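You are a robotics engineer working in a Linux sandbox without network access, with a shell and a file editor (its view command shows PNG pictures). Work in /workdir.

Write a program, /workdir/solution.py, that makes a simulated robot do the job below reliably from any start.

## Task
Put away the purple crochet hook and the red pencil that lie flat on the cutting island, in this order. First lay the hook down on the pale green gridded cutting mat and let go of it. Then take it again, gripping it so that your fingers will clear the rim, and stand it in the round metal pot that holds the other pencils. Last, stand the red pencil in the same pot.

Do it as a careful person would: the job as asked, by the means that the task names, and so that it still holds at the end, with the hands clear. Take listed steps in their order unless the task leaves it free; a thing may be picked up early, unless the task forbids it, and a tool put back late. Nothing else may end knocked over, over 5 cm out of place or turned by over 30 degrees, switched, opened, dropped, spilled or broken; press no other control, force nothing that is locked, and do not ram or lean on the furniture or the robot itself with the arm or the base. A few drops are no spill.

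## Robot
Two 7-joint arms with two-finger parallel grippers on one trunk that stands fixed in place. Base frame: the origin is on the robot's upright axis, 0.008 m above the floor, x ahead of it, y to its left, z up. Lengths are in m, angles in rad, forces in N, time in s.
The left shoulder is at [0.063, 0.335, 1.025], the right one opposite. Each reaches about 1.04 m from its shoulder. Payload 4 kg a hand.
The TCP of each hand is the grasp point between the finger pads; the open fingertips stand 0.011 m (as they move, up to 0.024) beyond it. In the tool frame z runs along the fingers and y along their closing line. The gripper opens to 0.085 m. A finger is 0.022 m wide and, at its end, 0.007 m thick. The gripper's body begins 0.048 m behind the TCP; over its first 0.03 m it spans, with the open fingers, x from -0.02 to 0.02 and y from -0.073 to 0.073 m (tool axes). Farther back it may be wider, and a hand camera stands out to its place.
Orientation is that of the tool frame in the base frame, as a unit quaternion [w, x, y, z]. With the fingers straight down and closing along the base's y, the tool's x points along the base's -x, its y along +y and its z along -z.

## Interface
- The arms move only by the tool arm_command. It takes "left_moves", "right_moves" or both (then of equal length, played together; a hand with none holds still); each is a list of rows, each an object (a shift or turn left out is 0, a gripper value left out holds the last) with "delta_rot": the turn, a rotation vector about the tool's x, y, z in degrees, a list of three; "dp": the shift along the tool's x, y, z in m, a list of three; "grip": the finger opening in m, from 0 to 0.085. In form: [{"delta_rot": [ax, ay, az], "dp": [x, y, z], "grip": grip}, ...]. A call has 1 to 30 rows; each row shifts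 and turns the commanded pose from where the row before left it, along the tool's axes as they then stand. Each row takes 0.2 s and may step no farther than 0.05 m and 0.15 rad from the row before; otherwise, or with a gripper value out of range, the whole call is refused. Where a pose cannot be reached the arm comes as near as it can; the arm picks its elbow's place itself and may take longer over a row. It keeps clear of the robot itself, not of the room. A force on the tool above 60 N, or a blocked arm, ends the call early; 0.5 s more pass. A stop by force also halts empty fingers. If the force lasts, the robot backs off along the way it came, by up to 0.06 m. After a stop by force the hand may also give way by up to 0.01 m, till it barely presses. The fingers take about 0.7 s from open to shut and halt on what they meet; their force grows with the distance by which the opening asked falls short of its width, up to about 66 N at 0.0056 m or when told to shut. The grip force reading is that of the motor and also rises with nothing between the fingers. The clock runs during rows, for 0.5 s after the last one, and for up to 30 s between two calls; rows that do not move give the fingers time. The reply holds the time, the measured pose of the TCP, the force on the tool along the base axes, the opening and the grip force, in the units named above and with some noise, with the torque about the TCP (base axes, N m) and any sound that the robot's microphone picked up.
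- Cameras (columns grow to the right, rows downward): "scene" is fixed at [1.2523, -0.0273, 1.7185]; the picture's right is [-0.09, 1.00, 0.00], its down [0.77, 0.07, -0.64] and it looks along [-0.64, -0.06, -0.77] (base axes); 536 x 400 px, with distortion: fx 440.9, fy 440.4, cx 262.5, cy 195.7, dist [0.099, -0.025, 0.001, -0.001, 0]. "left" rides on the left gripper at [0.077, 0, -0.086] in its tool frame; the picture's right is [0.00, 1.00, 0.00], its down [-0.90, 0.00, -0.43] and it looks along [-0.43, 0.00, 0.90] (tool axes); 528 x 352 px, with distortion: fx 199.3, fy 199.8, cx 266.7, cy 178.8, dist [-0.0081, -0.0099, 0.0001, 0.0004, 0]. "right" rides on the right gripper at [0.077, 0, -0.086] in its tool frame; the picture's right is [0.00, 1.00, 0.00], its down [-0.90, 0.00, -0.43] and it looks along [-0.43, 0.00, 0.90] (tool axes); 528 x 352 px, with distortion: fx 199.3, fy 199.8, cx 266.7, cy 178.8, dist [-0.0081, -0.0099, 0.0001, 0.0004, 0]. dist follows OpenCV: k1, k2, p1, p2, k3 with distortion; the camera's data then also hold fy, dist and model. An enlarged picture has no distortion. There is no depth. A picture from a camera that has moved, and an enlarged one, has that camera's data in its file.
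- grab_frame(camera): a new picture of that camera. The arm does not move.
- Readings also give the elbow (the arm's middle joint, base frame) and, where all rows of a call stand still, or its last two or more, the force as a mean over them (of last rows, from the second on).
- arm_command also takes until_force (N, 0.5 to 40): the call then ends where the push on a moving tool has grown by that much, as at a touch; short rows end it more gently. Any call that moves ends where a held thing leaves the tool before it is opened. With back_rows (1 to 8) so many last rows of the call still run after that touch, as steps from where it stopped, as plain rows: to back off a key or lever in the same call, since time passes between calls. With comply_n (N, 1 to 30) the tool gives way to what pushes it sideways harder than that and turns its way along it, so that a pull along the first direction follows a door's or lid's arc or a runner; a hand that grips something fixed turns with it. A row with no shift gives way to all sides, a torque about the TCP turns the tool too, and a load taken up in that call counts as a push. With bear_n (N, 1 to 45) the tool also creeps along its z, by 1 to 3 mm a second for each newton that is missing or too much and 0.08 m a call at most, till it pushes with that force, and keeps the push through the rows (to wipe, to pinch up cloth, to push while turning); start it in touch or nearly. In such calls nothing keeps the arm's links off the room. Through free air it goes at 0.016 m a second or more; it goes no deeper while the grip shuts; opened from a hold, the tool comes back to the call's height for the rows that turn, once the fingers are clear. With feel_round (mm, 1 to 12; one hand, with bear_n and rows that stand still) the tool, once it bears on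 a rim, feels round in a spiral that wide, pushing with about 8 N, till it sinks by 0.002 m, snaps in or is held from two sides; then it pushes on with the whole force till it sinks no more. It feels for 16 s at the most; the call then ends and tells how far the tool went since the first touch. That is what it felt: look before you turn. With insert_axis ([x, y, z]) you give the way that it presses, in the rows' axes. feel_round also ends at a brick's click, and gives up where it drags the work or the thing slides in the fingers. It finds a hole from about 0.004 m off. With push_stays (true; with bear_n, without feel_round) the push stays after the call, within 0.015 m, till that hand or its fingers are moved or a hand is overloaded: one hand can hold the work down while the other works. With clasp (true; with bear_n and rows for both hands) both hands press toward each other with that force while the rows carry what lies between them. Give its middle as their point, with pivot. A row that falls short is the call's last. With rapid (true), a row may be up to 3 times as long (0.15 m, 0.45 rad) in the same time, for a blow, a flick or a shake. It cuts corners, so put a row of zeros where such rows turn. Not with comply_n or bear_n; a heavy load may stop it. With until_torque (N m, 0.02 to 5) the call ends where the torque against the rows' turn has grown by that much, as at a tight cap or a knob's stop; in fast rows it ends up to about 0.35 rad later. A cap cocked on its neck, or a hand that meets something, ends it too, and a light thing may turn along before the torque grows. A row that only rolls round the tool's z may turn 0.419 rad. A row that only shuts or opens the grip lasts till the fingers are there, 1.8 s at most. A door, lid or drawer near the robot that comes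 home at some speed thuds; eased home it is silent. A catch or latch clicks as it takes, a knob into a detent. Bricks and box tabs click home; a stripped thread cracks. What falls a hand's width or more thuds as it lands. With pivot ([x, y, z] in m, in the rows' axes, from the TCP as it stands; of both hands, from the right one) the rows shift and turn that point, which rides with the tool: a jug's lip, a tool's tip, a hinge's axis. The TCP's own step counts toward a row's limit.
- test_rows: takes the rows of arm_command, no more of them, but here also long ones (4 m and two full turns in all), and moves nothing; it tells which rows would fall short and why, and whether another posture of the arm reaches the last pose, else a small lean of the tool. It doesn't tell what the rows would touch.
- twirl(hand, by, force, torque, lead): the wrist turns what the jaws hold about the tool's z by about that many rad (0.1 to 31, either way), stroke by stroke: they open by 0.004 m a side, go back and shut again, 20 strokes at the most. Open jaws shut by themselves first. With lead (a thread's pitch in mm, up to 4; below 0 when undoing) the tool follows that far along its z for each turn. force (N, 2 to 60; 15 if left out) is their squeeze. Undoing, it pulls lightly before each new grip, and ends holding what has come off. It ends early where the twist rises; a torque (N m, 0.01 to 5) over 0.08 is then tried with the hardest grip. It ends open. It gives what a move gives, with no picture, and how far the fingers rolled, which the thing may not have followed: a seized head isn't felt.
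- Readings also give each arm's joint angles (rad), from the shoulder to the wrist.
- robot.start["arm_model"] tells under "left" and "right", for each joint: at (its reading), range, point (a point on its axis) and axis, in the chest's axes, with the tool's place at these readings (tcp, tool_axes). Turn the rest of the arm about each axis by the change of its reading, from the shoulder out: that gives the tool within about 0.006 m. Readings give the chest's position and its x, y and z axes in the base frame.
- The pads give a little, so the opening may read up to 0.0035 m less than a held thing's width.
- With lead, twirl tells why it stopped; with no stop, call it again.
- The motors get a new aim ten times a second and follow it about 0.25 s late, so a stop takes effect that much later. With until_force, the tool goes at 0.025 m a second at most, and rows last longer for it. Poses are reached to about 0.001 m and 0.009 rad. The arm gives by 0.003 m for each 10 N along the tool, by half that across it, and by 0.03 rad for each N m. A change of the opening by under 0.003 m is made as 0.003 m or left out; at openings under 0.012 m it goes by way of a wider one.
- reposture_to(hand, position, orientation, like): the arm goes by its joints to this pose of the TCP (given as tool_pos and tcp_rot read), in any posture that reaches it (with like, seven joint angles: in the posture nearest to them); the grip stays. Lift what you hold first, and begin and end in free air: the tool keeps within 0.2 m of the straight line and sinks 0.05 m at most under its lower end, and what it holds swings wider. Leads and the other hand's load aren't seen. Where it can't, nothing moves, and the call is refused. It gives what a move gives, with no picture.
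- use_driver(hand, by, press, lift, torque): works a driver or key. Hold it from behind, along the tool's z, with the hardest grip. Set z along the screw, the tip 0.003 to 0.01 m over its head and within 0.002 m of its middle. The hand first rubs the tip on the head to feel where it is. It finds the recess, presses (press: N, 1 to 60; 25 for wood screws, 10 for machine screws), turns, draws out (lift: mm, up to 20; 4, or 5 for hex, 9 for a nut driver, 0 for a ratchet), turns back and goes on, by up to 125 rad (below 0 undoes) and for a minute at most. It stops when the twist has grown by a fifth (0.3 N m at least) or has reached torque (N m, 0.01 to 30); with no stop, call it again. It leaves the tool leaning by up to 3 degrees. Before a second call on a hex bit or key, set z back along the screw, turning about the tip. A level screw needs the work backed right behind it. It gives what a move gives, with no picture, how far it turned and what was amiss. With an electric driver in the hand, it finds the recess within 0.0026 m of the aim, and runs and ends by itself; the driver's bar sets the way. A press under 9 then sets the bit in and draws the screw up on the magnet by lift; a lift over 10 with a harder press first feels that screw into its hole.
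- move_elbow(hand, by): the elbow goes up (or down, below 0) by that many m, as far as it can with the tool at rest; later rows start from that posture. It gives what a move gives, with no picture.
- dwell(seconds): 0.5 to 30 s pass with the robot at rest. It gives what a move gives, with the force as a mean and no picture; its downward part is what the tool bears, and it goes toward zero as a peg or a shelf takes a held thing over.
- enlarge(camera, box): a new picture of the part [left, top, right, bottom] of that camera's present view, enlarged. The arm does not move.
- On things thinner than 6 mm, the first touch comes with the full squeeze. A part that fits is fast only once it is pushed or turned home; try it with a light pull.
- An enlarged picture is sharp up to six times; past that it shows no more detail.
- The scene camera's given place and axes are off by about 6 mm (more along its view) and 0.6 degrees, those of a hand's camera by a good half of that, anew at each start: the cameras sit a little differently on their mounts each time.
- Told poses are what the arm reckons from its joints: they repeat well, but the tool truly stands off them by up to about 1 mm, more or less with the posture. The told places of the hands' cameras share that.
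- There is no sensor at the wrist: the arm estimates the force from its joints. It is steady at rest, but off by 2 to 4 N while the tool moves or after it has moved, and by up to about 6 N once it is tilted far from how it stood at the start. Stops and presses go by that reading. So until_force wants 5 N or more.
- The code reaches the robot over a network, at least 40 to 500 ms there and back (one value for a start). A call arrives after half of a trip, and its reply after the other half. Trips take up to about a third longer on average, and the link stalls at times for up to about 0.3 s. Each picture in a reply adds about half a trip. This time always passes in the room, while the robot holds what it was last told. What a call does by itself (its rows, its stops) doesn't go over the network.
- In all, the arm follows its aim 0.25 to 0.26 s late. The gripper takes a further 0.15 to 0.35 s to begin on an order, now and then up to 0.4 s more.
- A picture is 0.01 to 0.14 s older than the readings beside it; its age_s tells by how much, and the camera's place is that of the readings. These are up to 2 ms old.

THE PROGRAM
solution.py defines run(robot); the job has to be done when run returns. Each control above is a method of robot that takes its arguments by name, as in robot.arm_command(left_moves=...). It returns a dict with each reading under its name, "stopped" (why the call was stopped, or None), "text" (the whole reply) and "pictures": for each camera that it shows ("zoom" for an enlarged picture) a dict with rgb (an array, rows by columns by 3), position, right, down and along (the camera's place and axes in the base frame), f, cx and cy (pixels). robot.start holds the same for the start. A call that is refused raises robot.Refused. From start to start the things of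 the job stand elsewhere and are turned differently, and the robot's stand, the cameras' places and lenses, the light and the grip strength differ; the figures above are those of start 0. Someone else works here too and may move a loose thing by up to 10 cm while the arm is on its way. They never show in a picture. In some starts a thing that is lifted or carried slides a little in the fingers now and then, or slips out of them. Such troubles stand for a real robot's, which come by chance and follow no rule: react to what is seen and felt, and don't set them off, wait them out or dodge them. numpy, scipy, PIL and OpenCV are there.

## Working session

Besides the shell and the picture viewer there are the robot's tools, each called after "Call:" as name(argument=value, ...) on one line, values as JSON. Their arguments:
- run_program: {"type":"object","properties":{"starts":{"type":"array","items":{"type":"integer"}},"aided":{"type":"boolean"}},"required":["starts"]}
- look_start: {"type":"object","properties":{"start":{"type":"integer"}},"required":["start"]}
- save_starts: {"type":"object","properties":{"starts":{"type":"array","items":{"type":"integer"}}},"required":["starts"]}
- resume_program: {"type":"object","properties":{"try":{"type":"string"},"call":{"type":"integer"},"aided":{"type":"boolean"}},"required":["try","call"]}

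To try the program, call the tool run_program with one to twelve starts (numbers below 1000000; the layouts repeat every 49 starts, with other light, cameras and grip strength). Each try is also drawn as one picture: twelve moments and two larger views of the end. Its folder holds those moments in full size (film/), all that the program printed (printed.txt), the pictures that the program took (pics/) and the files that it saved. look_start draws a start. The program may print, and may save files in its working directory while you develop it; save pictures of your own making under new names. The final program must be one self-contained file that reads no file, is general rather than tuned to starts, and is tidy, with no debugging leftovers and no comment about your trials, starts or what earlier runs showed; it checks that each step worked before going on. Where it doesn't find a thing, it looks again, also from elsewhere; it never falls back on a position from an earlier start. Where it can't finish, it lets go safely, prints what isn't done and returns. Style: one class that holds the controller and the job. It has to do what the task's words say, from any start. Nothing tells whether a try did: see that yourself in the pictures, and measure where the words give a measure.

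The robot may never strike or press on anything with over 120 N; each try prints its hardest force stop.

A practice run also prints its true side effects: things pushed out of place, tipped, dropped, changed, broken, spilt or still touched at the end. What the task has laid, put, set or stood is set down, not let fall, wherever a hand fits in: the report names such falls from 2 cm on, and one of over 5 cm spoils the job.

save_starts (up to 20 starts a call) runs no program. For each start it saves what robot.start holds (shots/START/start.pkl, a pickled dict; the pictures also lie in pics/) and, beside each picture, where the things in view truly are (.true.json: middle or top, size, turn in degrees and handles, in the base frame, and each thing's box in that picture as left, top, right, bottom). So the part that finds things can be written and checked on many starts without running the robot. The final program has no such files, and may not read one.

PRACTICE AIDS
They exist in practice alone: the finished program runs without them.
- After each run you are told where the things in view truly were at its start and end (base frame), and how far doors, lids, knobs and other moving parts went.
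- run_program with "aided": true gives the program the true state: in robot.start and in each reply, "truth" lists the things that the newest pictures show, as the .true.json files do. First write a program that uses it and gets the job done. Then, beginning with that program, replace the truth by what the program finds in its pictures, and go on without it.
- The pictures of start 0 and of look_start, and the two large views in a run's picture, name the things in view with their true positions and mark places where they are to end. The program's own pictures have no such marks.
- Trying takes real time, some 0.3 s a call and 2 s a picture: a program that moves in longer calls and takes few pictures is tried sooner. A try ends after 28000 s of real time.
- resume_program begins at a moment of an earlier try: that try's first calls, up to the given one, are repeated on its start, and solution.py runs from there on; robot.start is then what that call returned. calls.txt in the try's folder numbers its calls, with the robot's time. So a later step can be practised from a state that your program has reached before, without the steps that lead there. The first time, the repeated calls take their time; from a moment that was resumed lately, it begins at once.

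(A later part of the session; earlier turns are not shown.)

```bash
cd /workdir && sed -n 420,880p final_v2.py
```

```text
        def small(image):
            return cv2.resize(image, None, fx=1 / shrink, fy=1 / shrink, interpolation=cv2.INTER_AREA)

        def plane(matrix, height):
            return np.c_[matrix[:, :2], matrix[:, 2] * height + matrix[:, 3]]

        def mismatch(difference):
            return cv2.blur(cv2.transform(np.abs(difference), np.ones((1, 3))), (7, 7))

        scale = np.array([[1, 0, (1 - shrink) / 2], [0, 1, (1 - shrink) / 2], [0, 0, shrink]]) / shrink
        views = [View(small(v.image), small(v.valid), scale @ v.matrix) for v in views]
        smooth = [cv2.GaussianBlur(v.image, (0, 0), 0.9) for v in views]
        details = [image - cv2.GaussianBlur(image, (0, 0), 3.5) for image in smooth]
        size, cloud = views[0].valid.shape[::-1], []
        for index, view in enumerate(views):
            costs = np.empty((len(heights), *view.valid.shape), np.float32)
            for level, height in enumerate(heights):
                first, second = np.full((2, *view.valid.shape), 9, np.float32)
                for other in set(range(len(views))) - {index}:
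                    warp = plane(views[other].matrix, height) @ np.linalg.inv(plane(view.matrix, height))
                    seen, valid = (cv2.warpPerspective(a, warp, size, flags=cv2.INTER_LINEAR | cv2.WARP_INVERSE_MAP)
                                   for a in (details[other], views[other].valid))
                    cost = mismatch(seen - details[index]) + 9 * (1 - valid)
                    first, second = np.minimum(first, cost), np.minimum(second, np.maximum(first, cost))
                costs[level] = (first + second) / 2
            best = np.clip(costs.argmin(0), 1, len(heights) - 2)
            below, least, above = (np.take_along_axis(costs, best[None] + k, 0)[0] for k in (-1, 0, 1))
            costs[np.abs(heights[:, None, None] - heights[best]) < 0.007 + 0.006 * shrink] = 9
            sure = (least < 0.6 * mismatch(details[index])) & (least < 0.7 * costs.min(0))
            sure &= (least <= np.minimum(below, above)) & (cv2.erode(view.valid, disc(3)) > 0.99)
            sure = cv2.morphologyEx(sure.astype(np.uint8), cv2.MORPH_OPEN, np.ones((3, 3))) > 0
            edge = np.hypot(*np.gradient(smooth[index], axis=(0, 1))).sum(2)
            sure &= edge > 0.75 * cv2.dilate(edge, disc(6))
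            part = (below - above) / np.maximum(2 * (np.maximum(below, above) - least), 1e-6)
            level = (heights[best] + np.clip(part, -0.5, 0.5) * (heights[1] - heights[0]))[sure]
            rows, columns = np.nonzero(sure)
            eye, rays = cls.eye(view), np.c_[columns, rows, np.ones(len(rows))] @ np.linalg.inv(view.matrix[:, :3]).T
            cloud.append(eye + rays * ((level - eye[2]) / rays[:, 2])[:, None])
        return cloud

    @staticmethod
    def agreed(clouds, within):
        """The points of several clouds that another cloud has too."""
        kept = []
        for index, cloud in enumerate(clouds):
            others = cKDTree(np.vstack(clouds[:index] + clouds[index + 1:]))
            kept.append(cloud[others.query(cloud, distance_upper_bound=within)[0] < within])
        return np.vstack(kept)

    @staticmethod
    def cells(points):
        """The map cells of points."""
        index = np.rint((points[..., :2] - MAP_CORNER) / CELL).astype(int)
        return np.clip(index[..., 0], 0, MAP_SHAPE[0] - 1), np.clip(index[..., 1], 0, MAP_SHAPE[1] - 1)

    def map_heights(self, views):
        """Set the height of the top and the relief of what lies on it. Returns which map cells
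        show flat markings, such as the mat's grid."""
        levels, self.relief, flat = [], np.zeros(MAP_SHAPE), np.zeros(MAP_SHAPE, bool)
        heights = np.arange(EYE_HEIGHT - 0.47, EYE_HEIGHT - 0.2, 0.004)
        for series in views.values():
            cloud = self.agreed(self.stereo(series, heights, 1) + self.stereo(series, heights[::2], 2), 0.005)
            spread = cloud[np.unique(np.rint(cloud / 0.012), axis=0, return_index=True)[1], 2]
            counts = [np.sum(np.abs(spread - height) < 0.005) for height in heights]
            level = np.median(spread[np.abs(spread - heights[np.argmax(counts)]) < 0.007])
            above = cloud[:, 2] - level + MAT_THICKNESS
            np.maximum.at(self.relief, self.cells(cloud), np.where(above > 0.016, above, 0))
            flat[self.cells(cloud[np.abs(above - MAT_THICKNESS) < 0.008])] = True
            levels.append(level - MAT_THICKNESS / 2)
        self.top = np.median(self.felt or levels)
        return flat

    def map_surfaces(self, views, flat):
        """Set which map cells are the mat and which of them are bare. Returns the colours of all
        cells and which of the others are free of edges."""
        grid = self.level_grid(MAP_CORNER, MAP_SHAPE, CELL, self.top + MAT_THICKNESS)
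        layers, slopes = [], []
        for series in views.values():
            stack = []
            for view in series:
                image, valid = self.read(view._replace(image=cv2.GaussianBlur(view.image, (0, 0), 1.2)), grid)
                stack.append(np.where(valid[..., None], image, np.nan))
                slopes.append(np.hypot(*np.gradient(stack[-1], axis=(0, 1))).max(2))
            if layers:
                stack = stack - middle((middle(stack) - middle(layers)).reshape(-1, 3))
            layers += list(stack)
        mosaic = middle(layers)
        plain = middle(slopes) < 0.07
        tint, light = self.tint(mosaic), mosaic[..., 1]
        bright = light > np.nanpercentile(light[flat], 90) - 0.4
        labels, count = ndimage.label(ndimage.binary_opening(bright, disc(3)))
        inner = ndimage.binary_erosion(labels > 0, disc(3))
        marks = ndimage.sum(flat & inner, labels, np.arange(1, count + 1))
        if not count or marks.max() < 30:
            raise Trouble("the cutting mat was not found")
        self.mat = ndimage.binary_fill_holes(labels == 1 + np.argmax(marks))
        depth = ndimage.distance_transform_edt(self.mat) * CELL
        colour = middle(mosaic[(depth > 0.01) & (depth < 0.04)])
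        off = tint - self.tint(colour)
        bluer = np.clip(np.nanpercentile(off[depth > 0.01, 1], 90) / 2, 0.04, 0.1)
        bare = self.mat & (np.abs(off[..., 0]) < 0.1) & (off[..., 1] < bluer) & (light > colour[1] - 0.3)
        bare = ndimage.median_filter(bare, 3)
        for things in (self.mat & ~bare, ~ndimage.binary_dilation(self.mat, disc(2)) & ~plain):
            labels = ndimage.label(ndimage.binary_fill_holes(things))[0]
            for label, box in enumerate(ndimage.find_objects(labels), 1):
                thing = labels[box] == label
                if thing.sum() >= 8 and max(thing.shape) * CELL < 0.065:
                    self.relief[box] = np.maximum(self.relief[box], 0.02 * thing)
        self.bare = bare & (self.relief == 0)
        return mosaic, plain & ~self.mat & (self.relief == 0)

    def map_free_top(self, plain):
        """Set which map cells are the empty top between the mat, the pot and the rods, and how far
        each cell is outside that part of the island (below 0 inside it)."""
        marks = np.transpose(self.cells(np.array([self.pot, *(place[:3] for place in self.lying.values())])))
        hull, ring = np.zeros(MAP_SHAPE, np.uint8), np.zeros(MAP_SHAPE, np.uint8)
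        cv2.fillPoly(hull, [cv2.convexHull(np.vstack([np.argwhere(self.mat), marks])[:, ::-1].astype(np.int32))], 1)
        for row, column in marks[1:]:
            cv2.circle(ring, (int(column), int(row)), 7, 1)
        labels = ndimage.label(ndimage.binary_opening(plain, disc(2)))[0]
        counts = np.bincount(labels[ring > 0], minlength=2)
        self.free = (labels == 1 + np.argmax(counts[1:])) & (cv2.dilate(hull, disc(5)) > 0)
        outside = (hull == 0) | (self.relief > 0.025)
        self.astray = (ndimage.distance_transform_edt(outside) - ndimage.distance_transform_edt(~outside)) * CELL

    def tidy_relief(self, mosaic):
        """Drop tall specks, and fill in tall things between their edges wherever the top doesn't show."""
        for least in (0.1, 0.06):
            support = cv2.filter2D((self.relief > least - 0.02).astype(np.float32), -1, disc(8))
            self.relief[(self.relief > least) & (support < 16)] = 0
        tall = np.where(self.relief > 0.025, self.relief, 0).astype(np.float32)
        filled = cv2.dilate(cv2.morphologyEx(tall, cv2.MORPH_CLOSE, disc(40)), disc(8))
        clear = np.zeros(MAP_SHAPE, bool)
        for name, place in self.lying.items():
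            clear[self.cells(along_rod(place, np.arange(0, RODS[name].length, CELL / 2)))] = True
        clear = ndimage.binary_dilation(clear, disc(4)) | self.mat | self.free
        clear |= np.abs(mosaic - middle(mosaic[self.free])).max(2) < 0.25
        clear |= norm(self.level_grid(MAP_CORNER, MAP_SHAPE, CELL, self.top) - self.pot) < POT_RADIUS + 0.03
        self.relief = np.maximum(self.relief, filled * ndimage.binary_opening(~clear, disc(3)))

    def rim_scores(self, views, corner, shape, step):
        """For each place of a grid, how much of a ring like the pot's rim the views show round it."""
        reach = int(POT_RADIUS / step) + 4
        rows, columns = np.mgrid[-reach:reach + 1, -reach:reach + 1] * step
        ring = np.exp(-((np.hypot(rows, columns) - POT_RADIUS + 0.001) / 0.002) ** 2)
        ring /= ring.sum()
        twice = 2 * np.arctan2(columns, rows)
        grid = self.level_grid(corner, shape, step, self.top + POT_HEIGHT)
        total, weight = 0, 0.3
        for view in views:
            image, valid = self.read(view, grid)
            valid = ndimage.binary_erosion(valid, iterations=3).astype(float)
            dx, dy = np.gradient(cv2.GaussianBlur(image.mean(2), (0, 0), 0.8) / step)
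            strength = valid / (dx ** 2 + dy ** 2 + 30 ** 2)
            total = total + (cv2.filter2D((dx ** 2 - dy ** 2) * strength, -1, ring * np.cos(twice))
                             + cv2.filter2D(2 * dx * dy * strength, -1, ring * np.sin(twice)))
            weight = weight + cv2.filter2D(valid, -1, ring)
        return total / weight

    def find_pot(self, views, near=None):
        """The middle of the pot's foot, or None."""
        if near is None:
            corner, shape, step = MAP_CORNER, tuple(2 * n for n in MAP_SHAPE), CELL / 2
        else:
            corner, shape, step = near[:2] - 0.18, (360, 360), 0.001
        scores = self.rim_scores(views, corner, shape, step)
        best = np.unravel_index(np.argmax(scores), shape)
        return np.r_[corner + np.array(best) * step, self.top] if scores[best] > 0.38 else None

    def find_pencils(self, views):
        """The feet and the tops of the pencils in the pot, found by their sharpened wooden ends."""
        turns, radii = np.radians(np.arange(0, 360, 1.5)), np.arange(0.038, 0.068, 0.0015)
        heights = np.arange(POT_HEIGHT + 0.016, PENCIL_TOPS, 0.002)
        grid = self.pot + (way(turns)[:, None] * radii[:, None])[:, :, None] + heights[:, None] * UP
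        blobs, colours = [], []
        for view in views:
            pixels = project(view.matrix, grid)
            millimetre = norm(pixels - np.roll(pixels, 1, 0)).mean() / (1000 * radii.mean() * turns[1])
            image = cv2.GaussianBlur(view.image, (0, 0), 0.5 * millimetre)
            over = image - np.median(image, (0, 1))
            warmth = over[..., 0] - over[..., 2]
            wood = np.clip(np.minimum.reduce([warmth / 0.3, (1.1 - warmth) / 0.3, over[..., 1] / 0.4]), 0, 1)
            blob = cv2.GaussianBlur(wood, (0, 0), 1.5 * millimetre) - cv2.GaussianBlur(wood, (0, 0), 7 * millimetre)
            pixels = pixels.reshape(len(turns), -1, 2)
            blobs.append(sample(blob, pixels))
            colours.append(sample(cv2.GaussianBlur(image, (0, 0), millimetre), pixels))
        scores = (np.mean(blobs, 0) - np.std(blobs, 0) - 0.5 * norm(np.std(colours, 0))).reshape(grid.shape[:3])
        peaks = scores == ndimage.maximum_filter(scores, (7, 15, 40), mode=("wrap", "nearest", "nearest"))
        cones = grid[peaks & (scores > 0.1) & (heights > heights[0])]
        feet = self.pot + PENCIL_FEET * way(bearing(cones - self.pot))
        return list(zip(feet, feet + 1.16 * (cones - feet)))

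    def find_shafts(self, views):
        """The feet and the rough tops of the pencils in the pot, found as lines unlike both their sides."""
        turns, skews = np.radians(np.arange(0, 360, 2))[:, None], np.radians(np.arange(-16, 17, 2))
        feet = self.pot + PENCIL_FEET * way(turns + 2 * skews)
        rises = self.pot + (POT_RADIUS - 0.0085) * way(turns - skews) + POT_HEIGHT * UP - feet
        points = feet[:, :, None] + np.linspace(0.2, 1.15, 16)[:, None] * rises[:, :, None]
        ridges, colours = [], []
        for view in views:
            across = np.cross(rises[:, :, None], points - self.eye(view))
            across /= norm(across)[..., None]
            view = view._replace(image=cv2.GaussianBlur(view.image, (0, 0), 1.5))
            left, *inner, right = (self.read(view, (points + aside * across).reshape(-1, 16, 3))[0]
                                   for aside in (-0.0075, -0.0015, 0.0015, 0.0075))
            ridges.append(np.sqrt(np.clip(dot(inner - left, inner - right).min(0), 0, 0.25)))
            colours += inner
        scores = (np.mean(ridges, 0) - 0.3 * norm(np.std(colours, 0))).mean(-1).reshape(feet.shape[:2])
        found = (scores == ndimage.maximum_filter1d(scores.max(1), 13, mode="wrap")[:, None]) & (scores > 0.12)
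        return list(zip(feet[found], (feet + 1.35 * rises)[found]))

    def find_standing(self, name, views):
        """The foot and the top of a rod that stands in the pot, upright or leaning on its rim; or None."""
        rod, steps = RODS[name], np.arange(-0.045, 0.046, 0.005)
        feet = np.array([(x, y, POT_FLOOR) for x, y in product(steps, steps) if np.hypot(x, y) < 0.047])
        rims = (POT_RADIUS - 0.003 - rod.width / 2) * way(np.radians(np.arange(0, 360, 3))) + POT_HEIGHT * UP
        upward = np.vstack([rims[:, None] - feet, np.tile(UP, (1, len(feet), 1))])
        upward /= norm(upward)[..., None]
        along = np.linspace(0.02, rod.length - 0.02, 16)
        points = self.pot + feet[:, None] + along[:, None] * upward[:, :, None]
        scores = []
        for view in views:
            tint = self.tint(cv2.GaussianBlur(view.image, (0, 0), 1.5))
            like = np.clip(self.likeness(name, tint - np.median(tint, (0, 1))) / 0.7, 0, 1)
            seen = sample(like, project(view.matrix, points).reshape(len(upward), -1, 2)).reshape(points.shape[:3])
            scores.append([seen[..., along < rod.body].mean(-1), seen[..., rod.length - along < rod.body].mean(-1)])
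        scores = np.mean(scores, 0).max(0)
        best = np.unravel_index(np.argmax(scores), scores.shape)
        foot = self.pot + feet[best[1]]
        return (foot, foot + rod.length * upward[best]) if scores[best] > 0.45 else None

    @staticmethod
    def likeness(name, tint):
        """About 1 for the colour of the rod and 0 for a dull one, given the tint over the ground's."""
        red, blue = tint[..., 0], tint[..., 1]
        if name == "hook":
            return np.minimum(red / 0.37, blue / 0.52) - 2 * np.maximum(red - blue - 0.1, 0)
        return red + np.minimum(blue + 0.15, 0) - 2 * np.maximum(blue - 0.3, 0)

    def fit_rod(self, name, view, line):
        """Fit a rod to what a view shows near a line through the middle of its coloured body. Returns
        that line, the share of the body that shows, and a vote for the tip lying ahead; or None."""
        rod, step = RODS[name], 0.0005
        along, across = np.arange(-0.17, 0.17, step), np.arange(-0.018, 0.0181, step)
        inside, span = np.abs(across) < 0.33 * rod.width, round(rod.body / step)
        flanks = [np.abs(across - side * (rod.width / 2 + 0.005)) < 0.002 for side in (-1, 1)]
        for _ in range(3):
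            left = way(line[3] + np.pi / 2)
            image, valid = self.read(view, along_rod(line, along)[:, None] + across[:, None] * left)
            near = valid & (np.abs(along) < rod.body * 0.7)[:, None] & (np.abs(across) > rod.width * 0.7)
            if near.sum() < 200:
                return None
            image = cv2.GaussianBlur(image, (0, 0), 1.2)
            like = self.likeness(name, self.tint(image) - np.median(self.tint(image)[near], 0)) * valid
            known = valid[:, inside].all(1)
            ground = np.minimum(*(like[:, flank].mean(1) for flank in flanks))
            profile = ndimage.gaussian_filter1d(like[:, inside].mean(1) - np.maximum(ground, 0), 2)
            full = np.percentile(profile[np.abs(along) < rod.body / 2], 85)
            if full < 0.35:
                return None
            gain = known * np.clip(profile / full - 0.55, -0.3, 0.3)
            slide = along[np.argmax(ndimage.uniform_filter1d(gain, span) - 0.02 * np.abs(along))]
            hits = (np.abs(along - slide) < rod.body / 2) & (gain > 0)
            if hits.sum() < 40:
                return None
            weight = np.maximum(like[hits] - 0.4 * full, 1e-6) * (np.abs(across) < rod.width)
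            skew, offset = np.polyfit(along[hits] - slide, weight @ across / weight.sum(1), 1)
            line = np.r_[along_rod(line, slide) + offset * left, line[3] + np.arctan(skew), line[4]]
        beyond = np.abs(along - slide) - rod.body / 2
        if np.mean(gain[(beyond > 0.012) & (beyond < 0.035)] > 0) > 0.3:
            return None
        if (weight > 0.15 * full).sum(1).mean() * step > rod.width * 1.6:
            return None
        soft = cv2.blur(image, (3, 5))
        ridge = np.minimum(norm(soft[:, 8:-8] - soft[:, :-16]), norm(soft[:, 8:-8] - soft[:, 16:]))
        ridge = ridge[:, np.abs(across[8:-8]) < 0.003]
        tips = [(beyond > 0.004) & (beyond < 0.7 * (rod.length - rod.body)) & (side * (along - slide) > 0)
                & valid[:, np.abs(across) < 0.007].all(1) for side in (-1, 1)]
        marks = [np.median(ridge[tip], 0).max() if tip.sum() > 5 else 0.12 for tip in tips]
        return line, hits.sum() / span, marks[1] - marks[0]

    def streaks(self, name, view, near):
        """The lines of the streaks of a rod's colour that a view shows on the top."""
        corner, shape = (MAP_CORNER, (693, 933)) if near is None else (near[:2] - 0.3, (400, 400))
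        grid = self.level_grid(corner, shape, 0.0015, self.top + RODS[name].height / 2)
        image, valid = self.read(view, grid)
        if not valid.any():
            return
        tint = self.tint(cv2.GaussianBlur(image, (0, 0), 1))
        labels = ndimage.label(valid & (self.likeness(name, tint - np.median(tint[valid], 0)) > 0.45))[0]
        for label, box in enumerate(ndimage.find_objects(labels), 1):
            points = grid[box][labels[box] == label]
            if 50 < len(points) < 1500:
                spread, axes = np.linalg.eigh(np.cov(points[:, :2].T))
                if spread[1] > 0.008 ** 2 and spread[0] < 0.006 ** 2:
                    centre = points.mean(0)
                    yield np.r_[centre[:2], self.ground(centre) + RODS[name].height / 2, bearing(axes[:, 1]), 0]

    def without_pot(self, view):
        """The view without what the pot hides."""
        ring = self.pot + POT_RADIUS * way(np.radians(np.arange(0, 360, 15)))
        points, valid = np.vstack([ring, ring + POT_HEIGHT * UP]), view.valid.copy()
        if (points @ view.matrix[2, :3] + view.matrix[2, 3]).min() > 0.02:
            cv2.fillPoly(valid, [cv2.convexHull(project(view.matrix, points).astype(np.int32))], 0)
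        return view._replace(valid=valid)

    def find_rod(self, name, views, near=None):
        """Where a rod lies, as the place of its butt followed by its heading and slope; or None."""
        rod, views = RODS[name], [self.without_pot(view) for view in views]
        tries = [(view, line) for view in views for line in self.streaks(name, view, near)]
        for last in (False, False, True):
            fits = [(self.fit_rod(name, view, line), view) for view, line in tries]
            fits = [(*fit, self.eye(view)) for fit, view in fits if fit and fit[1] > 0.5]
            if not fits:
                return None
            lines, shares, votes, eyes = map(np.array, zip(*fits))
            alike = (norm(lines[:, None, :3] - lines[:, :3]) < 0.025) & (
                np.abs(np.sin(lines[:, None, 3] - lines[:, 3])) < 0.2)
            best = np.argmax(alike @ shares + 0.1 * shares)
            kept, turned = alike[best], np.sign(np.cos(lines[:, 3] - lines[best, 3]))
            weights = shares ** 12 * kept / (shares ** 12 @ kept)
            ahead = (weights * turned) @ way(lines[:, 3]) * np.sign((weights * turned) @ votes + 1e-9)
            slope = lines[best, 4] * np.sign(ahead @ way(lines[best, 3]))
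            line = np.r_[weights @ lines[:, :3], bearing(ahead), slope]
            if not last:
                line = self.lift_line(rod, line, lines[kept], eyes[kept])
                tries = [(view, line) for view in views]
        sure = kept.sum() > 1 and shares[kept].max() > 0.6
        return np.r_[along_rod(line, -rod.body / 2), line[3:]] if sure else None

    def lift_line(self, rod, line, sights, eyes):
        """A rod's line, lifted off the ground where its sights from several eyes cross above it."""
        normals = np.array([np.cross(along_rod(sight, 1) - sight[:3], sight[:3] - eye)
                            for sight, eye in zip(sights, eyes)])
        normals /= norm(normals)[:, None]
        free, ends = np.array([way(line[3] + np.pi / 2), UP]), along_rod(line, [-rod.body / 2, rod.body / 2])
        if len(eyes) < 2 or np.linalg.svd(normals @ free.T, compute_uv=False)[1] < 0.1:
            return line
        ends += [np.linalg.lstsq(normals @ free.T, dot(normals, eyes - end), rcond=None)[0] @ free for end in ends]
        lowest = self.ground(ends) + rod.height / 2
        if (ends[:, 2] - lowest).max() < 0.008:
            return np.r_[line[:2], lowest.max(), line[3], 0]
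        ends[:, 2] = np.maximum(ends[:, 2], lowest)
        ahead = ends[1] - ends[0]
        return np.r_[ends.mean(0), bearing(ahead), np.arcsin(ahead[2] / norm(ahead))]

    def measure_hold(self):
        """The grasp of a rod held by its tip, turned in the fingers as far as the hand's camera
        shows its butt to have swung; or None."""
        grasp, (tcp, axes) = self.taken, self.frame(self.taken.hand)
        swings, across = np.arange(0.66, -0.24, -0.004), np.arange(-0.015, 0.0151, 0.001)
        butts = np.array([rod_in_hand(grasp._replace(pitch=grasp.pitch + swing))[0] for swing in swings])
        strip = tcp + (butts[:, None] + across[:, None] * [0, 1, 0]) @ axes.T
        image, valid = self.read(self.look_at(grasp.hand, strip.reshape(-1, 3)), strip)
        swings, image = swings[valid.all(1)], image[valid.all(1)]
        if not np.any(swings > 0.5):
            return None
        image = cv2.blur(image, (3, 3))
        colour = np.median(image[swings > 0.5][:, np.abs(across) < 0.003], (0, 1))
        apart = norm(self.tint(image - colour)) + 0.25 * np.abs((image - colour).mean(2))
        like = np.clip(1.5 - apart / 0.25, 0, 1)
        clear = 1 - np.minimum(like[:, :4].mean(1), like[:, -4:].mean(1))
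        scores = np.cumsum((like[:, np.abs(across) < 0.006] - 0.5) * clear[:, None], 0).max(1)
        best = np.argmax(scores - 20 * np.abs(swings))
        if scores[best] < 0.28 * best or swings[best] > 0.45:
            return None
        return grasp._replace(pitch=grasp.pitch + swings[best])

    @staticmethod
    def eye(view):
        return -np.linalg.solve(view.matrix[:, :3], view.matrix[:, 3])

    def ground(self, point):
        """The height of the surface at a place."""
        return self.top + MAT_THICKNESS * self.mat[self.cells(point)]

    # ------------------------------------------------------------------ planning

    def map_gaps(self, without=None):
        """Set the field of distances from what lies on the island, leaving one rod out."""
        relief = self.relief.copy()
        for name, place in self.lying.items():
            line = along_rod(place, np.arange(0, RODS[name].length, 0.001))[:, None]
            strip = line + np.arange(-0.024, 0.025, 0.002)[:, None] * way(place[3] + np.pi / 2)
            if name != without:
                np.maximum.at(relief, self.cells(strip[:, 11:14]), strip[:, 11:14, 2] - self.top + 0.005)
            elif line[..., 2].min() > self.top + 0.02:
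                np.minimum.at(relief, self.cells(strip), strip[..., 2] - self.top - 0.014)
        heights = np.arange(0, 0.2, CELL)[:, None, None]
        self.field = (ndimage.distance_transform_edt(heights >= relief) * CELL).astype(np.float32)

    def gaps(self, points, entering=False):
        """The distances of points from the pot and from other things. The room in and over the pot,
        as far as its pencils stick out, counts as free only for a hand that is entering."""
        height = points[..., 2] - self.top
        level = np.clip(np.rint(height / CELL), 0, len(self.field) - 1).astype(int)
        gaps = self.field[(level, *self.cells(points))] + np.maximum(height - level * CELL, 0)
        if self.pot is None:
            return gaps
        out, over = norm(points[..., :2] - self.pot[:2]) - POT_RADIUS, np.maximum(height - POT_HEIGHT, 0)
        if entering:
            return np.minimum(gaps, np.hypot(out, over) - RIM_MARGIN)
        return np.minimum(gaps, np.maximum(out - PENCIL_LEAN * over, height - PENCIL_TOPS))

    @staticmethod
    def spheres(opening, grasp=None):
        """The spheres that fill out a hand and the rod in it."""
        return hand_spheres(opening) if grasp is None else np.vstack([hand_spheres(opening), rod_spheres(grasp)])

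    def cost(self, hand, poses, spheres, room=0.012, least=0.0, floor=-1.0, entering=False):
        """How bad poses are for nearing the arm's limits, or for leaving less than room (or, far worse,
        less than least) between the arm and other things or a level floor that high over the top."""
        axes, span = tool_axes(poses[..., 3:]), self.span(hand, poses)
        length = norm(span)
        unit = span / length[..., None]
        along = np.minimum((length ** 2 + UPPER_ARM ** 2 - FOREARM ** 2) / (2 * length), UPPER_ARM)[..., None]
        left = np.sqrt(UPPER_ARM ** 2 - along ** 2) * way(bearing(span) + np.pi / 2)
        forearms = ((along * unit - span)[..., None, :] + np.cos(ELBOW_SWIVELS) * np.cross(unit, left)[..., None, :]
                    + HANDS[hand] * np.sin(ELBOW_SWIVELS) * left[..., None, :])
        bend = np.arccos(np.clip(-dot(forearms[..., 0, :], axes[..., 2]) / norm(forearms[..., 0, :]), -1, 1))
        twist = np.abs(wrap(poses[..., 3] - bearing(span)))
        costs = (excess(length, 0.69, 0.02) + excess(length, LONGEST_SPAN, 0.0004) + excess(-length, -0.38, 0.03)
                 + excess(bend, 1.75, 0.07) + excess(twist, 2.35, 0.12) + (twist / np.pi) ** 2
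                 + excess(-norm(span[..., :2]), -0.25, 0.03))
        for side, pose in self.missed:
            apart = norm(poses[..., :3] - pose[:3]) + 0.15 * norm(wrap(poses[..., 3:] - pose[3:]))
            costs = costs + (side == hand) * excess(-apart, -0.08, 0.02)
        fit, shares = costs < WORST_COST, np.array([0.25, 0.5, 0.75, 1.0])
        centres = [poses[fit][:, None, :3] + spheres[:, :3] @ axes[fit].transpose(0, 2, 1)]
        centres += [self.shoulders[hand] + span[fit][:, None] + share * forearms[fit] for share in shares]
        centres = np.concatenate(centres, 1)
        radii = np.r_[spheres[:, 3], np.repeat(0.05 + 0.015 * shares, len(ELBOW_SWIVELS))]
        gaps = np.minimum(self.gaps(centres, entering), centres[..., 2] - self.top - floor) - radii
        gap = np.ones(costs.shape)
        gap[fit] = gaps.min(1, initial=1)
        return costs + excess(-gap, -room, room / 3) + excess(-gap, -least, 0.001)

    def carrying_cost(self, grasp, poses):
        """How bad poses are for having a rod high up, off the open top, or where its free end would
        sweep something along if it sagged."""
        butt, axis = rod_in_hand(grasp)
        rod = np.linspace(butt, butt + RODS[grasp.name].length * axis, 9) @ tool_axes(poses[..., 3:]).swapaxes(-1, -2)
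        sagged = poses[..., None, :3] + rod - WORST_SAG * norm(rod[..., :2])[..., None] * UP
        centre = poses[..., :3] + rod.mean(-2)
        fall = np.minimum(centre[..., 2] - self.top, 0.18)
        return (excess(self.astray[self.cells(centre)] + 0.15 * fall, 0, 0.02) + (fall / 0.08) ** 2
                + excess(-self.gaps(sagged).min(-1), -0.02, 0.003))

    def plan_route(self, hand, goal, boldness):
        """The poses of a smooth route to a goal that keeps well clear of things."""
        ends = np.array([self.pose(hand), self.unwound(hand, goal)])
        held = self.held if self.held and self.held.hand == hand else None
        spheres = self.spheres(self.opening(hand), held)
        t = (1 - np.cos(np.linspace(0, np.pi, 32)))[:, None] / 2
        blend = np.hstack([(1 - t) ** 3, 3 * t * (1 - t) ** 2, 3 * t ** 2 * (1 - t), t ** 3])
        distance = min(norm(ends[1] - ends[0]), 0.3)
        mean = raised(np.array([[0.8, 0.2], [0.2, 0.8]]) @ ends, distance / 4)
        spread = np.array([0.3, 0.3, 0.3, 1.5, 1.2, 0.5]) * distance * boldness
        for _ in range(7):
            pulls = mean + spread * self.random.normal(size=(120, 2, 6)) * np.sign(np.arange(120))[:, None, None]
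            routes = self.within_reach(hand, blend[:, ::3] @ ends + blend[:, 1:3] @ pulls)
```

```bash
cd /workdir && sed -n 880,1365p final_v2.py
```

```text
            routes = self.within_reach(hand, blend[:, ::3] @ ends + blend[:, 1:3] @ pulls)
            moves = np.diff(routes, axis=1)
            lengths = norm(moves[..., :3]) + 0.1 * norm(moves[..., 3:])
            least = np.minimum(0.35 * norm(routes[:, 1:, None, :3] - ends[:, :3]).min(-1), 0.02)
            costs = self.cost(hand, routes[:, 1:], spheres, room=0.045, least=least, floor=0.012)
            costs += (routes[:, 1:, 5] / 0.3) ** 2
            if held:
                costs = 2 * costs + self.carrying_cost(held, routes[:, 1:])
            order = np.argsort(dot(lengths, costs + 4))
            mean, spread = pulls[order[:12]].mean(0), 0.7 * pulls[order[:12]].std(0) + 0.3 * spread
        route = routes[order[0]]
        costs = self.cost(hand, route, spheres)
        if costs.max() > max(costs[0], costs[-1]) + 30:
            self.missed.append((hand, goal))
            raise Trouble(f"the {hand} hand has no clear route")
        return route[1:]

    def find_rests(self, rod):
        """For places all round the rim on which a rod may lean: a place for its foot that is roomy and
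        keeps it too steep to skid, the way from there to the rim, and the cost of resting there."""
        outward, steps = way(np.radians(np.arange(0, 360, 10))), np.arange(-0.02, 0.021, 0.002)
        widest = PENCIL_FEET - rod.width
        places = np.array([(x, y, 0) for x, y in product(steps, steps) if np.hypot(x, y) < widest])
        feet, rims = self.pot + places + POT_FLOOR * UP, self.pot + 0.045 * outward + POT_HEIGHT * UP
        straying = excess(norm(places - (widest - 0.0015) * outward[:, None]), 0, 0.0025)
        gaps = self.stems.query(np.linspace(feet, rims[:, None], 12))[0]
        best = np.argmin(straying + excess(-gaps, -0.016, 0.0012).mean(0), 1)
        crowding = excess(-self.stems.query(rims + 0.01 * UP)[0], -0.03, 0.007)
        return feet[best], rims - feet[best], straying[np.arange(len(rims)), best] + crowding

    def plan_entry(self, grasp):
        """The cost and the poses of the best way to stand a rod, butt down, in the pot, leaning so
        that it comes to rest on the rim in a gap between the pencils. The last stretch is straight."""
        if grasp.reach < POT_HEIGHT or grasp.pitch < 0.5 or not grasp.turn:
            return np.inf, None
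        hand, rod = grasp.hand, RODS[grasp.name]
        feet, rises, costs = self.find_rests(rod)
        options = np.meshgrid(np.arange(len(feet)), [0.5, 0.6, 0.7, 0.8], np.radians(np.arange(0, 360, 10)))
        rest, share, heading = (option.ravel() for option in options)
        lean = share * np.arccos(rises[:, 2] / norm(rises))[rest]
        upright = tool_axes(np.c_[heading, np.tile([grasp.pitch - np.pi / 2, 0], (len(heading), 1))])
        homeward, spheres = bearing(self.shoulders[hand] - self.pot), hand_spheres(thickness(grasp) + PLAY / 2)
        butt, shaft = rod_in_hand(grasp)[0], rod_spheres(grasp)

        def poses(which, slant, out, back):
            toward = bearing(rises[rest[which]])
            foot = feet[rest[which]] + back * tipping(toward, lean[which]) @ UP + out * (PENCIL_TOPS + 0.02 - back) * UP
            axes = tipping(homeward, slant * out) @ tipping(toward, lean[which] * (1 - out)) @ upright[which]
            return tool_pose(foot - axes @ butt, axes)

        def rate(stances):
            tcp, axes = stances[..., None, :3], tool_axes(stances[..., 3:]).swapaxes(-1, -2)
            hand_gaps, rod_gaps = (self.stems.query(tcp + part[:, :3] @ axes, distance_upper_bound=0.08)[0] - part[:, 3]
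                                   for part in (spheres, shaft))
            rod_gap = np.min(rod_gaps + np.linspace(0.003, 0, len(shaft)), -1)
            return (self.cost(hand, stances, spheres, least=-0.003, entering=True) + excess(-rod_gap, -0.015, 0.0025)
                    + excess(-rod_gap, -0.01, 0.0008) + excess(-hand_gaps.min(-1), -0.019, 0.0015))

        costs = costs[rest] + excess(-share, -0.8, 0.12) + excess(rod.width / rod.body - lean, -0.08, 0.02)
        if self.held:
            costs += 0.5 * np.abs(self.unwound(hand, poses(slice(None), 0, 1, 0))[:, 3] - self.pose(hand)[3])
        best = np.argsort(costs + rate(poses(slice(None), 0, 0, 0)))[:60]
        paths = np.stack([np.stack([poses(best, slant, out, back) for out in np.linspace(1, 0, 13) ** 1.3]
                                   + [poses(best, 0, 0, part * back) for part in (0.75, 0.5, 0.25, 0)], 1)
                          for slant, back in product((0, 0.2, 0.4), (0.02, 0.08))])
        along = rate(paths)
        costs = costs[best] + along.max(-1) + along.mean(-1)
        return costs.min(), paths[np.unravel_index(np.argmin(costs), costs.shape)]

    @staticmethod
    def grasps(name):
        """The ways to grip a rod that lies flat, with the fingertips just off the ground, in which
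        the hand doesn't hide the rod from its camera on the way down."""
        rod, found = RODS[name], []
        pitches = np.radians([-25, -12, 0, 10, 20, 30, 40, 50, 60])
        for hand, reach, turn, pitch in product(HANDS, rod.reaches, (0, np.pi), pitches):
            ahead, up = np.array([np.cos(pitch), 0, np.sin(pitch)]), np.array([np.sin(pitch), 0, -np.cos(pitch)])
            corner = np.array([-HALF_FINGER * np.clip(pitch / 0.3, -1, 1), 0, FINGERTIP])
            low = HALF_FINGER * abs(np.sin(pitch)) + FINGERTIP * np.cos(pitch) + PAD_LIFT
            point = (corner @ ahead) * ahead + (rod.height / 2 - low) * up
            sight = point + np.cos(turn) * (rod.body / 2 - reach) * ahead - HOVER * up - CAMERA
            if np.arctan2(-sight[0], sight[2]) < 1.02:
                found.append(Grasp(hand, name, point, reach, turn, pitch))
        return found

    @staticmethod
    def poses_at(grasp, places, rolls):
        """The poses in which a grasp has its rod at places, each a butt, a heading and a slope."""
        pitch = grasp.pitch + places[..., 4] * np.cos(grasp.turn)
        angles = np.stack(np.broadcast_arrays(places[..., 3] + grasp.turn, pitch, rolls), -1)
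        return np.concatenate([places[..., :3] - tool_axes(angles) @ rod_in_hand(grasp)[0], angles], -1)

    def rate_places(self, grasp, places, laying):
        """The costs of taking a rod from places, or of laying it there, and the best roll for each."""
        rolls = np.radians([0, -10, 10, -20, 20] if laying else [0, -4, 4, -8, 8])
        poses = self.poses_at(grasp, places[:, None], rolls)
        spheres = self.spheres(thickness(grasp) + PLAY, grasp if laying else None)
        costs = self.cost(grasp.hand, poses, spheres) + excess(np.abs(rolls), 0, 0.15 if laying else 0.04)
        costs += excess(norm(self.span(grasp.hand, raised(poses, HOVER))), LONGEST_SPAN, 0.005)
        costs += excess(np.abs(poses[..., 4] - 0.3), 0.76, 0.02)
        return costs.min(1), rolls[costs.argmin(1)]

    @staticmethod
    def in_sight(grasp, poses, place):
        """The share of a lying rod's body that the camera sees past the fingers from above poses."""
        body = along_rod(place, np.linspace(0, RODS[grasp.name].body, 30))
        rays = (body - raised(poses, HOVER)[:, None, :3]) @ tool_axes(poses[:, 3:]) - CAMERA
        rays /= norm(rays)[..., None]
        spheres = hand_spheres(thickness(grasp) + PLAY)
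        spheres = spheres[spheres[:, 2] > -0.09]
        return np.mean((norm(np.cross(rays[:, :, None], spheres[:, :3] - CAMERA)) - spheres[:, 3]).min(-1) > 0.0045, 1)

    def rate_taking(self, grasp):
        """The cost of taking a rod from where it lies, with the best roll and skew. Where room is
        short, a skewed hand lets the rod swing into line with the fingers as they shut."""
        place, skews = self.lying[grasp.name], np.radians([0, -5, 5, -10, 10, -15, 15, -20, 20])
        places = np.array([swung(place, grasp.reach, skew) for skew in skews])
        costs, rolls = self.rate_places(grasp, places, False)
        lines = np.array([along_rod(other, np.linspace(0, RODS[grasp.name].length, 20)) for other in places])
        brushing = excess(-self.gaps(lines), -0.004, 0.002).sum(1)
        costs += excess(np.abs(skews), 0, 0.06) + np.maximum(brushing - brushing[0], 0)
        costs += excess(-self.in_sight(grasp, self.poses_at(grasp, places, rolls), place), -0.68, 0.02)
        best = np.argmin(costs)
        return costs[best], rolls[best], skews[best]

    def find_spots(self, name):
        """Places where a rod can lie flat and clear of things, and the cost of each."""
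        rod = RODS[name]
        room = sum(ndimage.distance_transform_edt(area) for area in (self.bare, self.free)) * CELL
        centres = MAP_CORNER + CELL * self.random.choice(np.argwhere(room > 0.014), 40000)
        headings = self.random.uniform(-np.pi, np.pi, len(centres))
        ahead = way(headings)[:, :2]
        lines = centres[:, None] + np.linspace(-0.5, 0.5, 21)[:, None] * rod.length * ahead[:, None]
        least = room[self.cells(lines)].min(1)
        order = np.argsort(-least)[:np.sum(least > 0.014)]
        order = order[np.unique(np.rint(np.c_[centres / 0.05, headings / 0.4][order]), axis=0, return_index=True)[1]]
        heights = self.ground(centres[order]) + rod.height / 2
        places = np.c_[(centres - ahead * rod.length / 2)[order], heights, headings[order], 0 * heights]
        return places, excess(-least[order], -0.035, 0.007)

    def choose_grasp(self, name):
        """The grasp, roll and skew that lead into the pot at the least cost, by way of the mat where
        that is asked. Also sets the outlook: the cost of going on from each spot."""
        self.map_gaps(name)
        self.spots, crowding = self.find_spots(name)
        grasps = self.grasps(name)
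        balance = np.array([((grasp.reach - RODS[name].body / 2) / 0.06) ** 2 + STEP_COST for grasp in grasps])
        take, lay = (np.array([self.rate_places(grasp, self.spots, laying)[0] for grasp in grasps])
                     for laying in (False, True))
        take += balance[:, None]
        holding = np.array([self.plan_entry(grasp)[0] for grasp in grasps])

        def outlook():
            return crowding + (take + holding[:, None]).min(0)

        holding = np.minimum(holding, (lay + outlook()).min(1, initial=np.inf))
        self.outlook = outlook()
        if name in self.awaits_mat:
            on_mat = self.mat[self.cells(self.spots)]
            holding = (lay + self.outlook)[:, on_mat].min(1, initial=np.inf)
            self.outlook = np.where(on_mat, self.outlook, outlook())
        holding = np.minimum(holding, (lay + self.outlook).min(1, initial=np.inf))
        costs, rolls, skews = np.array([self.rate_taking(grasp) for grasp in grasps]).T
        best = np.argmin(costs + balance + holding)
        if costs[best] + holding[best] > WORST_COST:
            self.mapped = False
            raise Trouble(f"there is no safe way to take the {name}", weight=3)
        return grasps[best], rolls[best], skews[best]

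    # ------------------------------------------------------------------ looking round

    def survey(self):
        """Look over the whole island with both hands, from other places each time."""
        if self.field is None:
            self.follow({hand: raised(self.pose(hand), max(EYE_HEIGHT - 0.11 - self.pose(hand)[2], 0))
                         for hand in HANDS})
        stations = [(0.43, 0.24), (0.55, 0.28), (0.67, 0.24), (0.63, 0.10), (0.47, 0.09), (0.36, 0.14)]
        if self.top is not None:
            stations = list(stations + self.random.uniform([-0.03, 0], [0.01, 0.06], (len(stations), 2)))
        shots = {hand: [] for hand in HANDS}
        for hand in HANDS:
            if self.field is not None:
                self.park(hand)
            self.grip(hand, WIDE_OPEN)
        for pair in zip(stations, stations[::-1]):
            stopped = self.follow({hand: camera_pose(np.array([x, side * y, EYE_HEIGHT]), 0, x)
                                   for (hand, side), (x, y) in zip(HANDS.items(), pair)})
            if stopped:
                raise Trouble(stopped)
            for hand in HANDS:
                shots[hand].append(self.snap(hand, [64, 0, 464, 267]))
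        for hand in HANDS:
            if not self.mount[hand].any():
                self.calibrate(hand, shots[hand])
        self.map_island({hand: [self.view(hand, *shot) for shot in series] for hand, series in shots.items()})

    def map_island(self, views):
        """Set the maps and find the pot and the rods, from each hand's views."""
        self.mapped = self.inspected = False
        mosaic, plain = self.map_surfaces(views, self.map_heights(views))
        views = views["left"] + views["right"]
        pot = self.find_pot(views)
        if pot is None:
            raise Trouble("the pot was not found")
        self.pot, cells = pot, self.level_grid(MAP_CORNER, MAP_SHAPE, CELL, self.top)
        self.relief[(norm(cells - self.pot) < POT_RADIUS + 0.025) & (self.relief > 0.07)] = 0
        self.relief[norm(cells - self.pot) < POT_RADIUS + 0.008] = 0
        self.lying = {name: self.find_rod(name, views) for name in set(RODS) - self.standing}
        self.lying = {name: place for name, place in self.lying.items() if place is not None}
        self.map_free_top(plain & (norm(cells - self.pot) > POT_RADIUS + 0.02))
        self.tidy_relief(mosaic)
        self.map_gaps()
        self.pencils, self.mapped = [], True
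        self.set_stems([])

    def set_stems(self, stems):
        """Note what stands in the pot. Where nothing is known, there may be pencils all round."""
        ring = way(np.radians(np.arange(0, 360, 10)))
        stems = stems or zip(self.pot + PENCIL_FEET * ring, self.pot + POT_RADIUS * ring + PENCIL_TOPS * UP)
        self.stems = cKDTree(np.vstack([np.linspace(foot, top, 80) for foot, top in stems]))

    def look_round(self, place, half, bottom, top):
        """Views of a block round a place from four sides above it, by the nearer hand."""
        hand = self.held.hand if self.held else min(HANDS, key=lambda h: norm(place[:3] - self.shoulders[h]))
        heading, views = bearing(place[:3] - self.shoulders[hand]), []
        far = norm(place[:2] - self.shoulders[hand][:2])
        back, pitch = max(far - 0.7, 0), 0.6 + 1.5 * max(far - 0.7, 0)
        for ahead, left in ((-0.1, 0), (-0.05, 0.06), (0, 0), (-0.05, -0.06)):
            eye = np.r_[place[:2], EYE_HEIGHT] + (ahead - back) * way(heading) + left * way(heading + np.pi / 2)
            pose = self.within_reach(hand, camera_pose(eye, heading, pitch))
            if views:
                self.go(hand, pose, 0.03)
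            else:
                self.travel(hand, pose)
                if not self.held:
                    self.grip(hand, WIDE_OPEN)
            views.append(self.look_at(hand, self.block(place, half, self.top + bottom, self.top + top)))
        return views

    def glimpse_pot(self):
        """Where the scene camera sees the pot; not a number if it doesn't."""
        rim = self.top + POT_HEIGHT
        pot = self.find_pot([self.look_at("scene", self.block(self.pot, 0.16, rim, rim))], self.pot)
        return np.full(3, np.nan) if pot is None else pot

    def inspect_pot(self):
        """Find the pot's place exactly, its pencils, and which of the rods stand in it."""
        self.glimpse = self.glimpse_pot()
        for half in (0.062, 0.17, 0.062):
            views = self.look_round(self.pot, half, POT_HEIGHT - 0.02, POT_HEIGHT + 0.05)
            pot = self.find_pot(views, self.pot)
            if pot is None:
                continue
            moved, self.pot = norm(pot - self.pot) > 0.015, pot
            if moved:
                self.pencils = []
            elif half < 0.1:
                rods = {name: self.find_standing(name, views) for name in RODS
                        if name not in self.lying and not (self.held and self.held.name == name)}
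                self.standing = {name for name in rods if rods[name]}
                self.pencils += self.find_pencils(views) + self.find_shafts(views)
                self.set_stems(self.pencils + [rods[name] for name in self.standing])
                self.inspected = True
                return
        self.mapped = self.inspected = False
        raise Trouble("the pot is no longer where it was")

    def locate(self, name):
        """Look for a rod round where it was last, then in the pot, then all over the island."""
        place = self.last_seen.pop(name, None)
        if place is not None:
            place = self.find_rod(name, self.look_round(place, 0.2, 0, 0.03), place)
        if place is not None and norm(along_rod(place, RODS[name].length / 2)[:2] - self.pot[:2]) > POT_RADIUS:
            self.lying[name] = place
            return
        self.inspect_pot()
        if name not in self.standing:
            self.survey()
            if name not in self.lying:
                raise Trouble(f"the {name} was not found", weight=4)

    def lose(self, name, near):
        """Forget where a rod is, except roughly."""
        self.lying.pop(name, None)
        self.held, self.last_seen[name] = None, near[:3]

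    # ------------------------------------------------------------------ the steps

    def hover(self, hand, pose, *heights):
        return self.within_reach(hand, np.array([raised(pose, height) for height in heights]))

    def check_hold(self):
        if self.opening(self.held.hand) < 0.003:
            raise Trouble(f"the {self.held.name} has slipped out")

    def feel_top(self, hand):
        """Correct the height of the top, and of all that is on it, by fingertips that rest on the ground."""
        tcp, axes = self.frame(hand)
        shift = tcp[2] - np.abs(axes[2]) @ [HALF_FINGER, self.opening(hand) / 2 + 0.007, FINGERTIP] - self.ground(tcp)
        if -0.012 < shift < 0.007:
            self.felt.append(self.top + shift)
            shift = np.median(self.felt) - self.top
            self.top += shift
            for places in (self.pot, self.spots, *self.lying.values()):
                places[..., 2] += shift

    def confirm(self, hand, name):
        """Make sure from a hovering hand that a rod lies about where it should, and note just where."""
        rod, place = RODS[name], self.lying[name]
        ends = along_rod(place, [-0.03, rod.length + 0.02])
        view = self.look_at(hand, np.vstack([self.block(end, 0.025, end[2], end[2]) for end in ends]))
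        fit = self.fit_rod(name, self.without_pot(view), np.r_[along_rod(place, rod.body / 2), place[3:]])
        seen = fit and np.r_[along_rod(fit[0], -rod.body / 2), fit[0][3:]]
        if not fit or fit[1] < 0.45 or norm(seen[:2] - place[:2]) > 0.012 or abs(seen[3] - place[3]) > 0.1:
            self.lose(name, ends.mean(0))
            raise Trouble(f"the {name} is not where it was expected")
        self.lying[name] = seen
        return seen

    def pick(self, name):
        """Grip a rod that lies flat and lift it a little."""
        grasp, roll, skew = self.choose_grasp(name)
        hand, planned = grasp.hand, self.poses_at(grasp, swung(self.lying[name], grasp.reach, skew), roll)
        self.travel(hand, self.hover(hand, planned, HOVER)[0], thickness(grasp) + PLAY)
        self.missed.append((hand, planned))
        place = self.confirm(hand, name)
        goal = self.poses_at(grasp, swung(place, grasp.reach, skew), roll)
        self.lose(name, along_rod(place, RODS[name].length / 2))
        self.go(hand, self.hover(hand, goal, HOVER - 0.01, 0.011), 0.01)
        if self.touch(hand, goal[2], 0.015 if place[4] == 0 else 0.003):
            self.feel_top(hand)
            self.go(hand, raised(self.pose(hand), PAD_LIFT - 0.8 * PLAY * abs(np.sin(roll))))
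        if self.pose(hand)[2] > goal[2] + 0.008:
            raise Trouble(f"something keeps the hand from the {name}")
        self.grip(hand, 0)
        if not 0.003 < self.opening(hand) < RODS[name].width + 0.003:
            raise Trouble(f"the grip missed the {name}")
        self.held = self.taken = grasp
        self.missed.pop()
        self.go(hand, self.hover(hand, self.pose(hand), HOVER), 0.01)

    def lay(self, spot, roll):
        """Lay the held rod down at a spot and let go of it. One that has sagged is swung down about its butt."""
        hand, name, goal = self.held.hand, self.held.name, self.poses_at(self.taken, spot, roll)
        sags, heights = np.linspace([max(self.held.pitch - self.taken.pitch, 0), HOVER], [0, 0.012], 4).T[..., None]
        shifts = self.held.reach * ((1 - np.cos(sags)) * way(goal[3]) + np.sin(sags) * UP) + heights * UP
        descent = self.within_reach(hand, goal + np.c_[shifts, 0 * shifts])
        self.travel(hand, descent[0])
        self.check_hold()
        self.go(hand, descent[1:], 0.01)
        if not self.touch(hand, goal[2], 0.010):
            raise Trouble(f"there is nothing to lay the {name} on")
        self.go(hand, raised(self.pose(hand), PAD_LIFT + PLAY / 2 * abs(np.sin(roll))))
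        self.grip(hand, self.opening(hand) + PLAY)
        self.held, self.lying[name] = None, spot
        self.laid.add(name)
        self.go(hand, self.hover(hand, self.pose(hand), HOVER), 0.01)
        self.confirm(hand, name)

    def stand(self, path):
        """Lead the held rod into the pot, set it down with the fingers clear of the rim, and let go of it."""
        hand, name = self.held.hand, self.held.name
        self.travel(hand, path[0])
        if not self.can_follow(hand, path, 0.012):
            self.missed.append((hand, path[-1]))
            raise Trouble(f"the {hand} arm can't follow the way into the pot")
        if norm(self.glimpse_pot() - self.glimpse) > 0.015:
            self.inspected = False
            raise Trouble("the pot has been moved")
        seen = self.measure_hold()
        self.check_hold()
        if seen is None:
            self.held = self.taken._replace(pitch=self.taken.pitch + WORST_SAG)
            return self.put_down(False)
        if abs(seen.pitch - self.held.pitch) > 0.05:
            self.held = seen
            raise Trouble(f"the {name} has turned in the fingers")
        spheres = hand_spheres(self.opening(hand) + PLAY / 2)
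        lowest = path[-1, :3] + spheres[:, :3] @ tool_axes(path[-1, 3:]).T
        leeway, near = np.min(self.gaps(lowest, entering=True) - spheres[:, 3]), raised(path[-1], 0.012)
        self.missed.append((hand, path[-1]))
        self.inspected = False
        try:
            self.go(hand, np.vstack([path[path[:, 2] > near[2]], near]), 0.005, until_force=10)
            if self.touch(hand, path[-1, 2], np.clip(leeway, -0.004, 0.004)):
                self.go(hand, raised(self.pose(hand), 2 * PAD_LIFT))
            self.grip(hand, self.opening(hand) + PLAY / 2)
            self.lose(name, self.pot)
            self.missed.pop()
        finally:
            self.withdraw(hand, path)

    def withdraw(self, hand, path):
        """Take a hand back along its path into the pot. A rod that can't be drawn out is left in there."""
        for _ in range(3):
            passed = 1 + np.sum(path[1:, 2] > self.pose(hand)[2] + 0.005)
            self.follow({hand: path[:passed][::-1]}, 0.008)
            if self.pose(hand)[2] > path[0, 2] - 0.02:
                return
        if self.held:
            self.grip(hand, self.opening(hand) + PLAY / 2)
            self.lose(self.held.name, self.pot)

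    def put_down(self, into_pot):
        """Take the held rod into the pot, or else to the spot from which it goes there best."""
        self.check_hold()
        cost, path = self.plan_entry(self.held) if into_pot else (np.inf, None)
        costs, rolls = self.rate_places(self.taken, self.spots, True)
        best = np.argmin(costs + self.outlook)
        if cost < costs[best] + self.outlook[best]:
            self.stand(path)
        else:
            self.lay(self.spots[best], rolls[best])

    def recover(self):
        """After trouble, note a rod that was lost and take low hands up from the top."""
        if self.held and self.opening(self.held.hand) < 0.003:
            self.lose(self.held.name, self.pose(self.held.hand))
        for hand in HANDS:
            pose = self.pose(hand)
            if not self.held and self.opening(hand) < 0.015:
                self.grip(hand, self.opening(hand) + PLAY)
            if self.top and pose[2] < self.top + 0.05:
                self.follow({hand: self.hover(hand, pose, HOVER)}, 0.01)

    def advance(self, name):
        """Take the next step toward having a rod stand in the pot."""
        if self.mapped and not self.inspected:
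            self.inspect_pot()
        elif self.held:
            self.put_down(self.inspected and self.held.name not in self.awaits_mat)
        elif not self.mapped:
            self.survey()
        elif name not in self.lying:
            self.locate(name)
        else:
            if name in self.laid and self.mat[self.cells(along_rod(self.lying[name], [0, RODS[name].length]))].all():
                self.awaits_mat.discard(name)
            self.pick(name)

    def attempt(self, step, *arguments):
        """Take a step, and recover if it goes wrong. Returns the weight of the trouble, if any."""
        try:
            step(*arguments)
            return 0
        except (Trouble, self.robot.Refused) as trouble:
            print(trouble)
            with suppress(Trouble, self.robot.Refused):
                self.recover()
            return getattr(trouble, "weight", 1)

    def let_go(self):
        """Set down what is still held."""
        for _ in range(3):
            if self.held:
                self.attempt(self.put_down, False)
        if self.held:
            hand = self.held.hand
            self.attempt(self.touch, hand, self.top, 0)
            self.grip(hand, self.opening(hand) + PLAY)
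            self.held = None
            self.attempt(self.recover)

    def put_away(self, name):
        """Work at a rod until it is seen to stand in the pot, or there is no hope left of that."""
        troubles = 0
        for _ in range(MOST_STEPS):
            troubles += self.attempt(self.advance, name)
            if name in self.standing or troubles >= MOST_TROUBLES:
                break
        self.let_go()

    def run(self):
        for name in RODS:
            self.put_away(name)
        if self.field is not None:
            for hand in HANDS:
                self.attempt(self.park, hand)
        for name in self.awaits_mat:
            print(f"Not done: the {name} was not laid on the cutting mat.")
        for name in sorted(set(RODS) - self.standing):
            print(f"Not done: the {name} does not stand in the pot.")


def run(robot):
    Job(robot).run()
```

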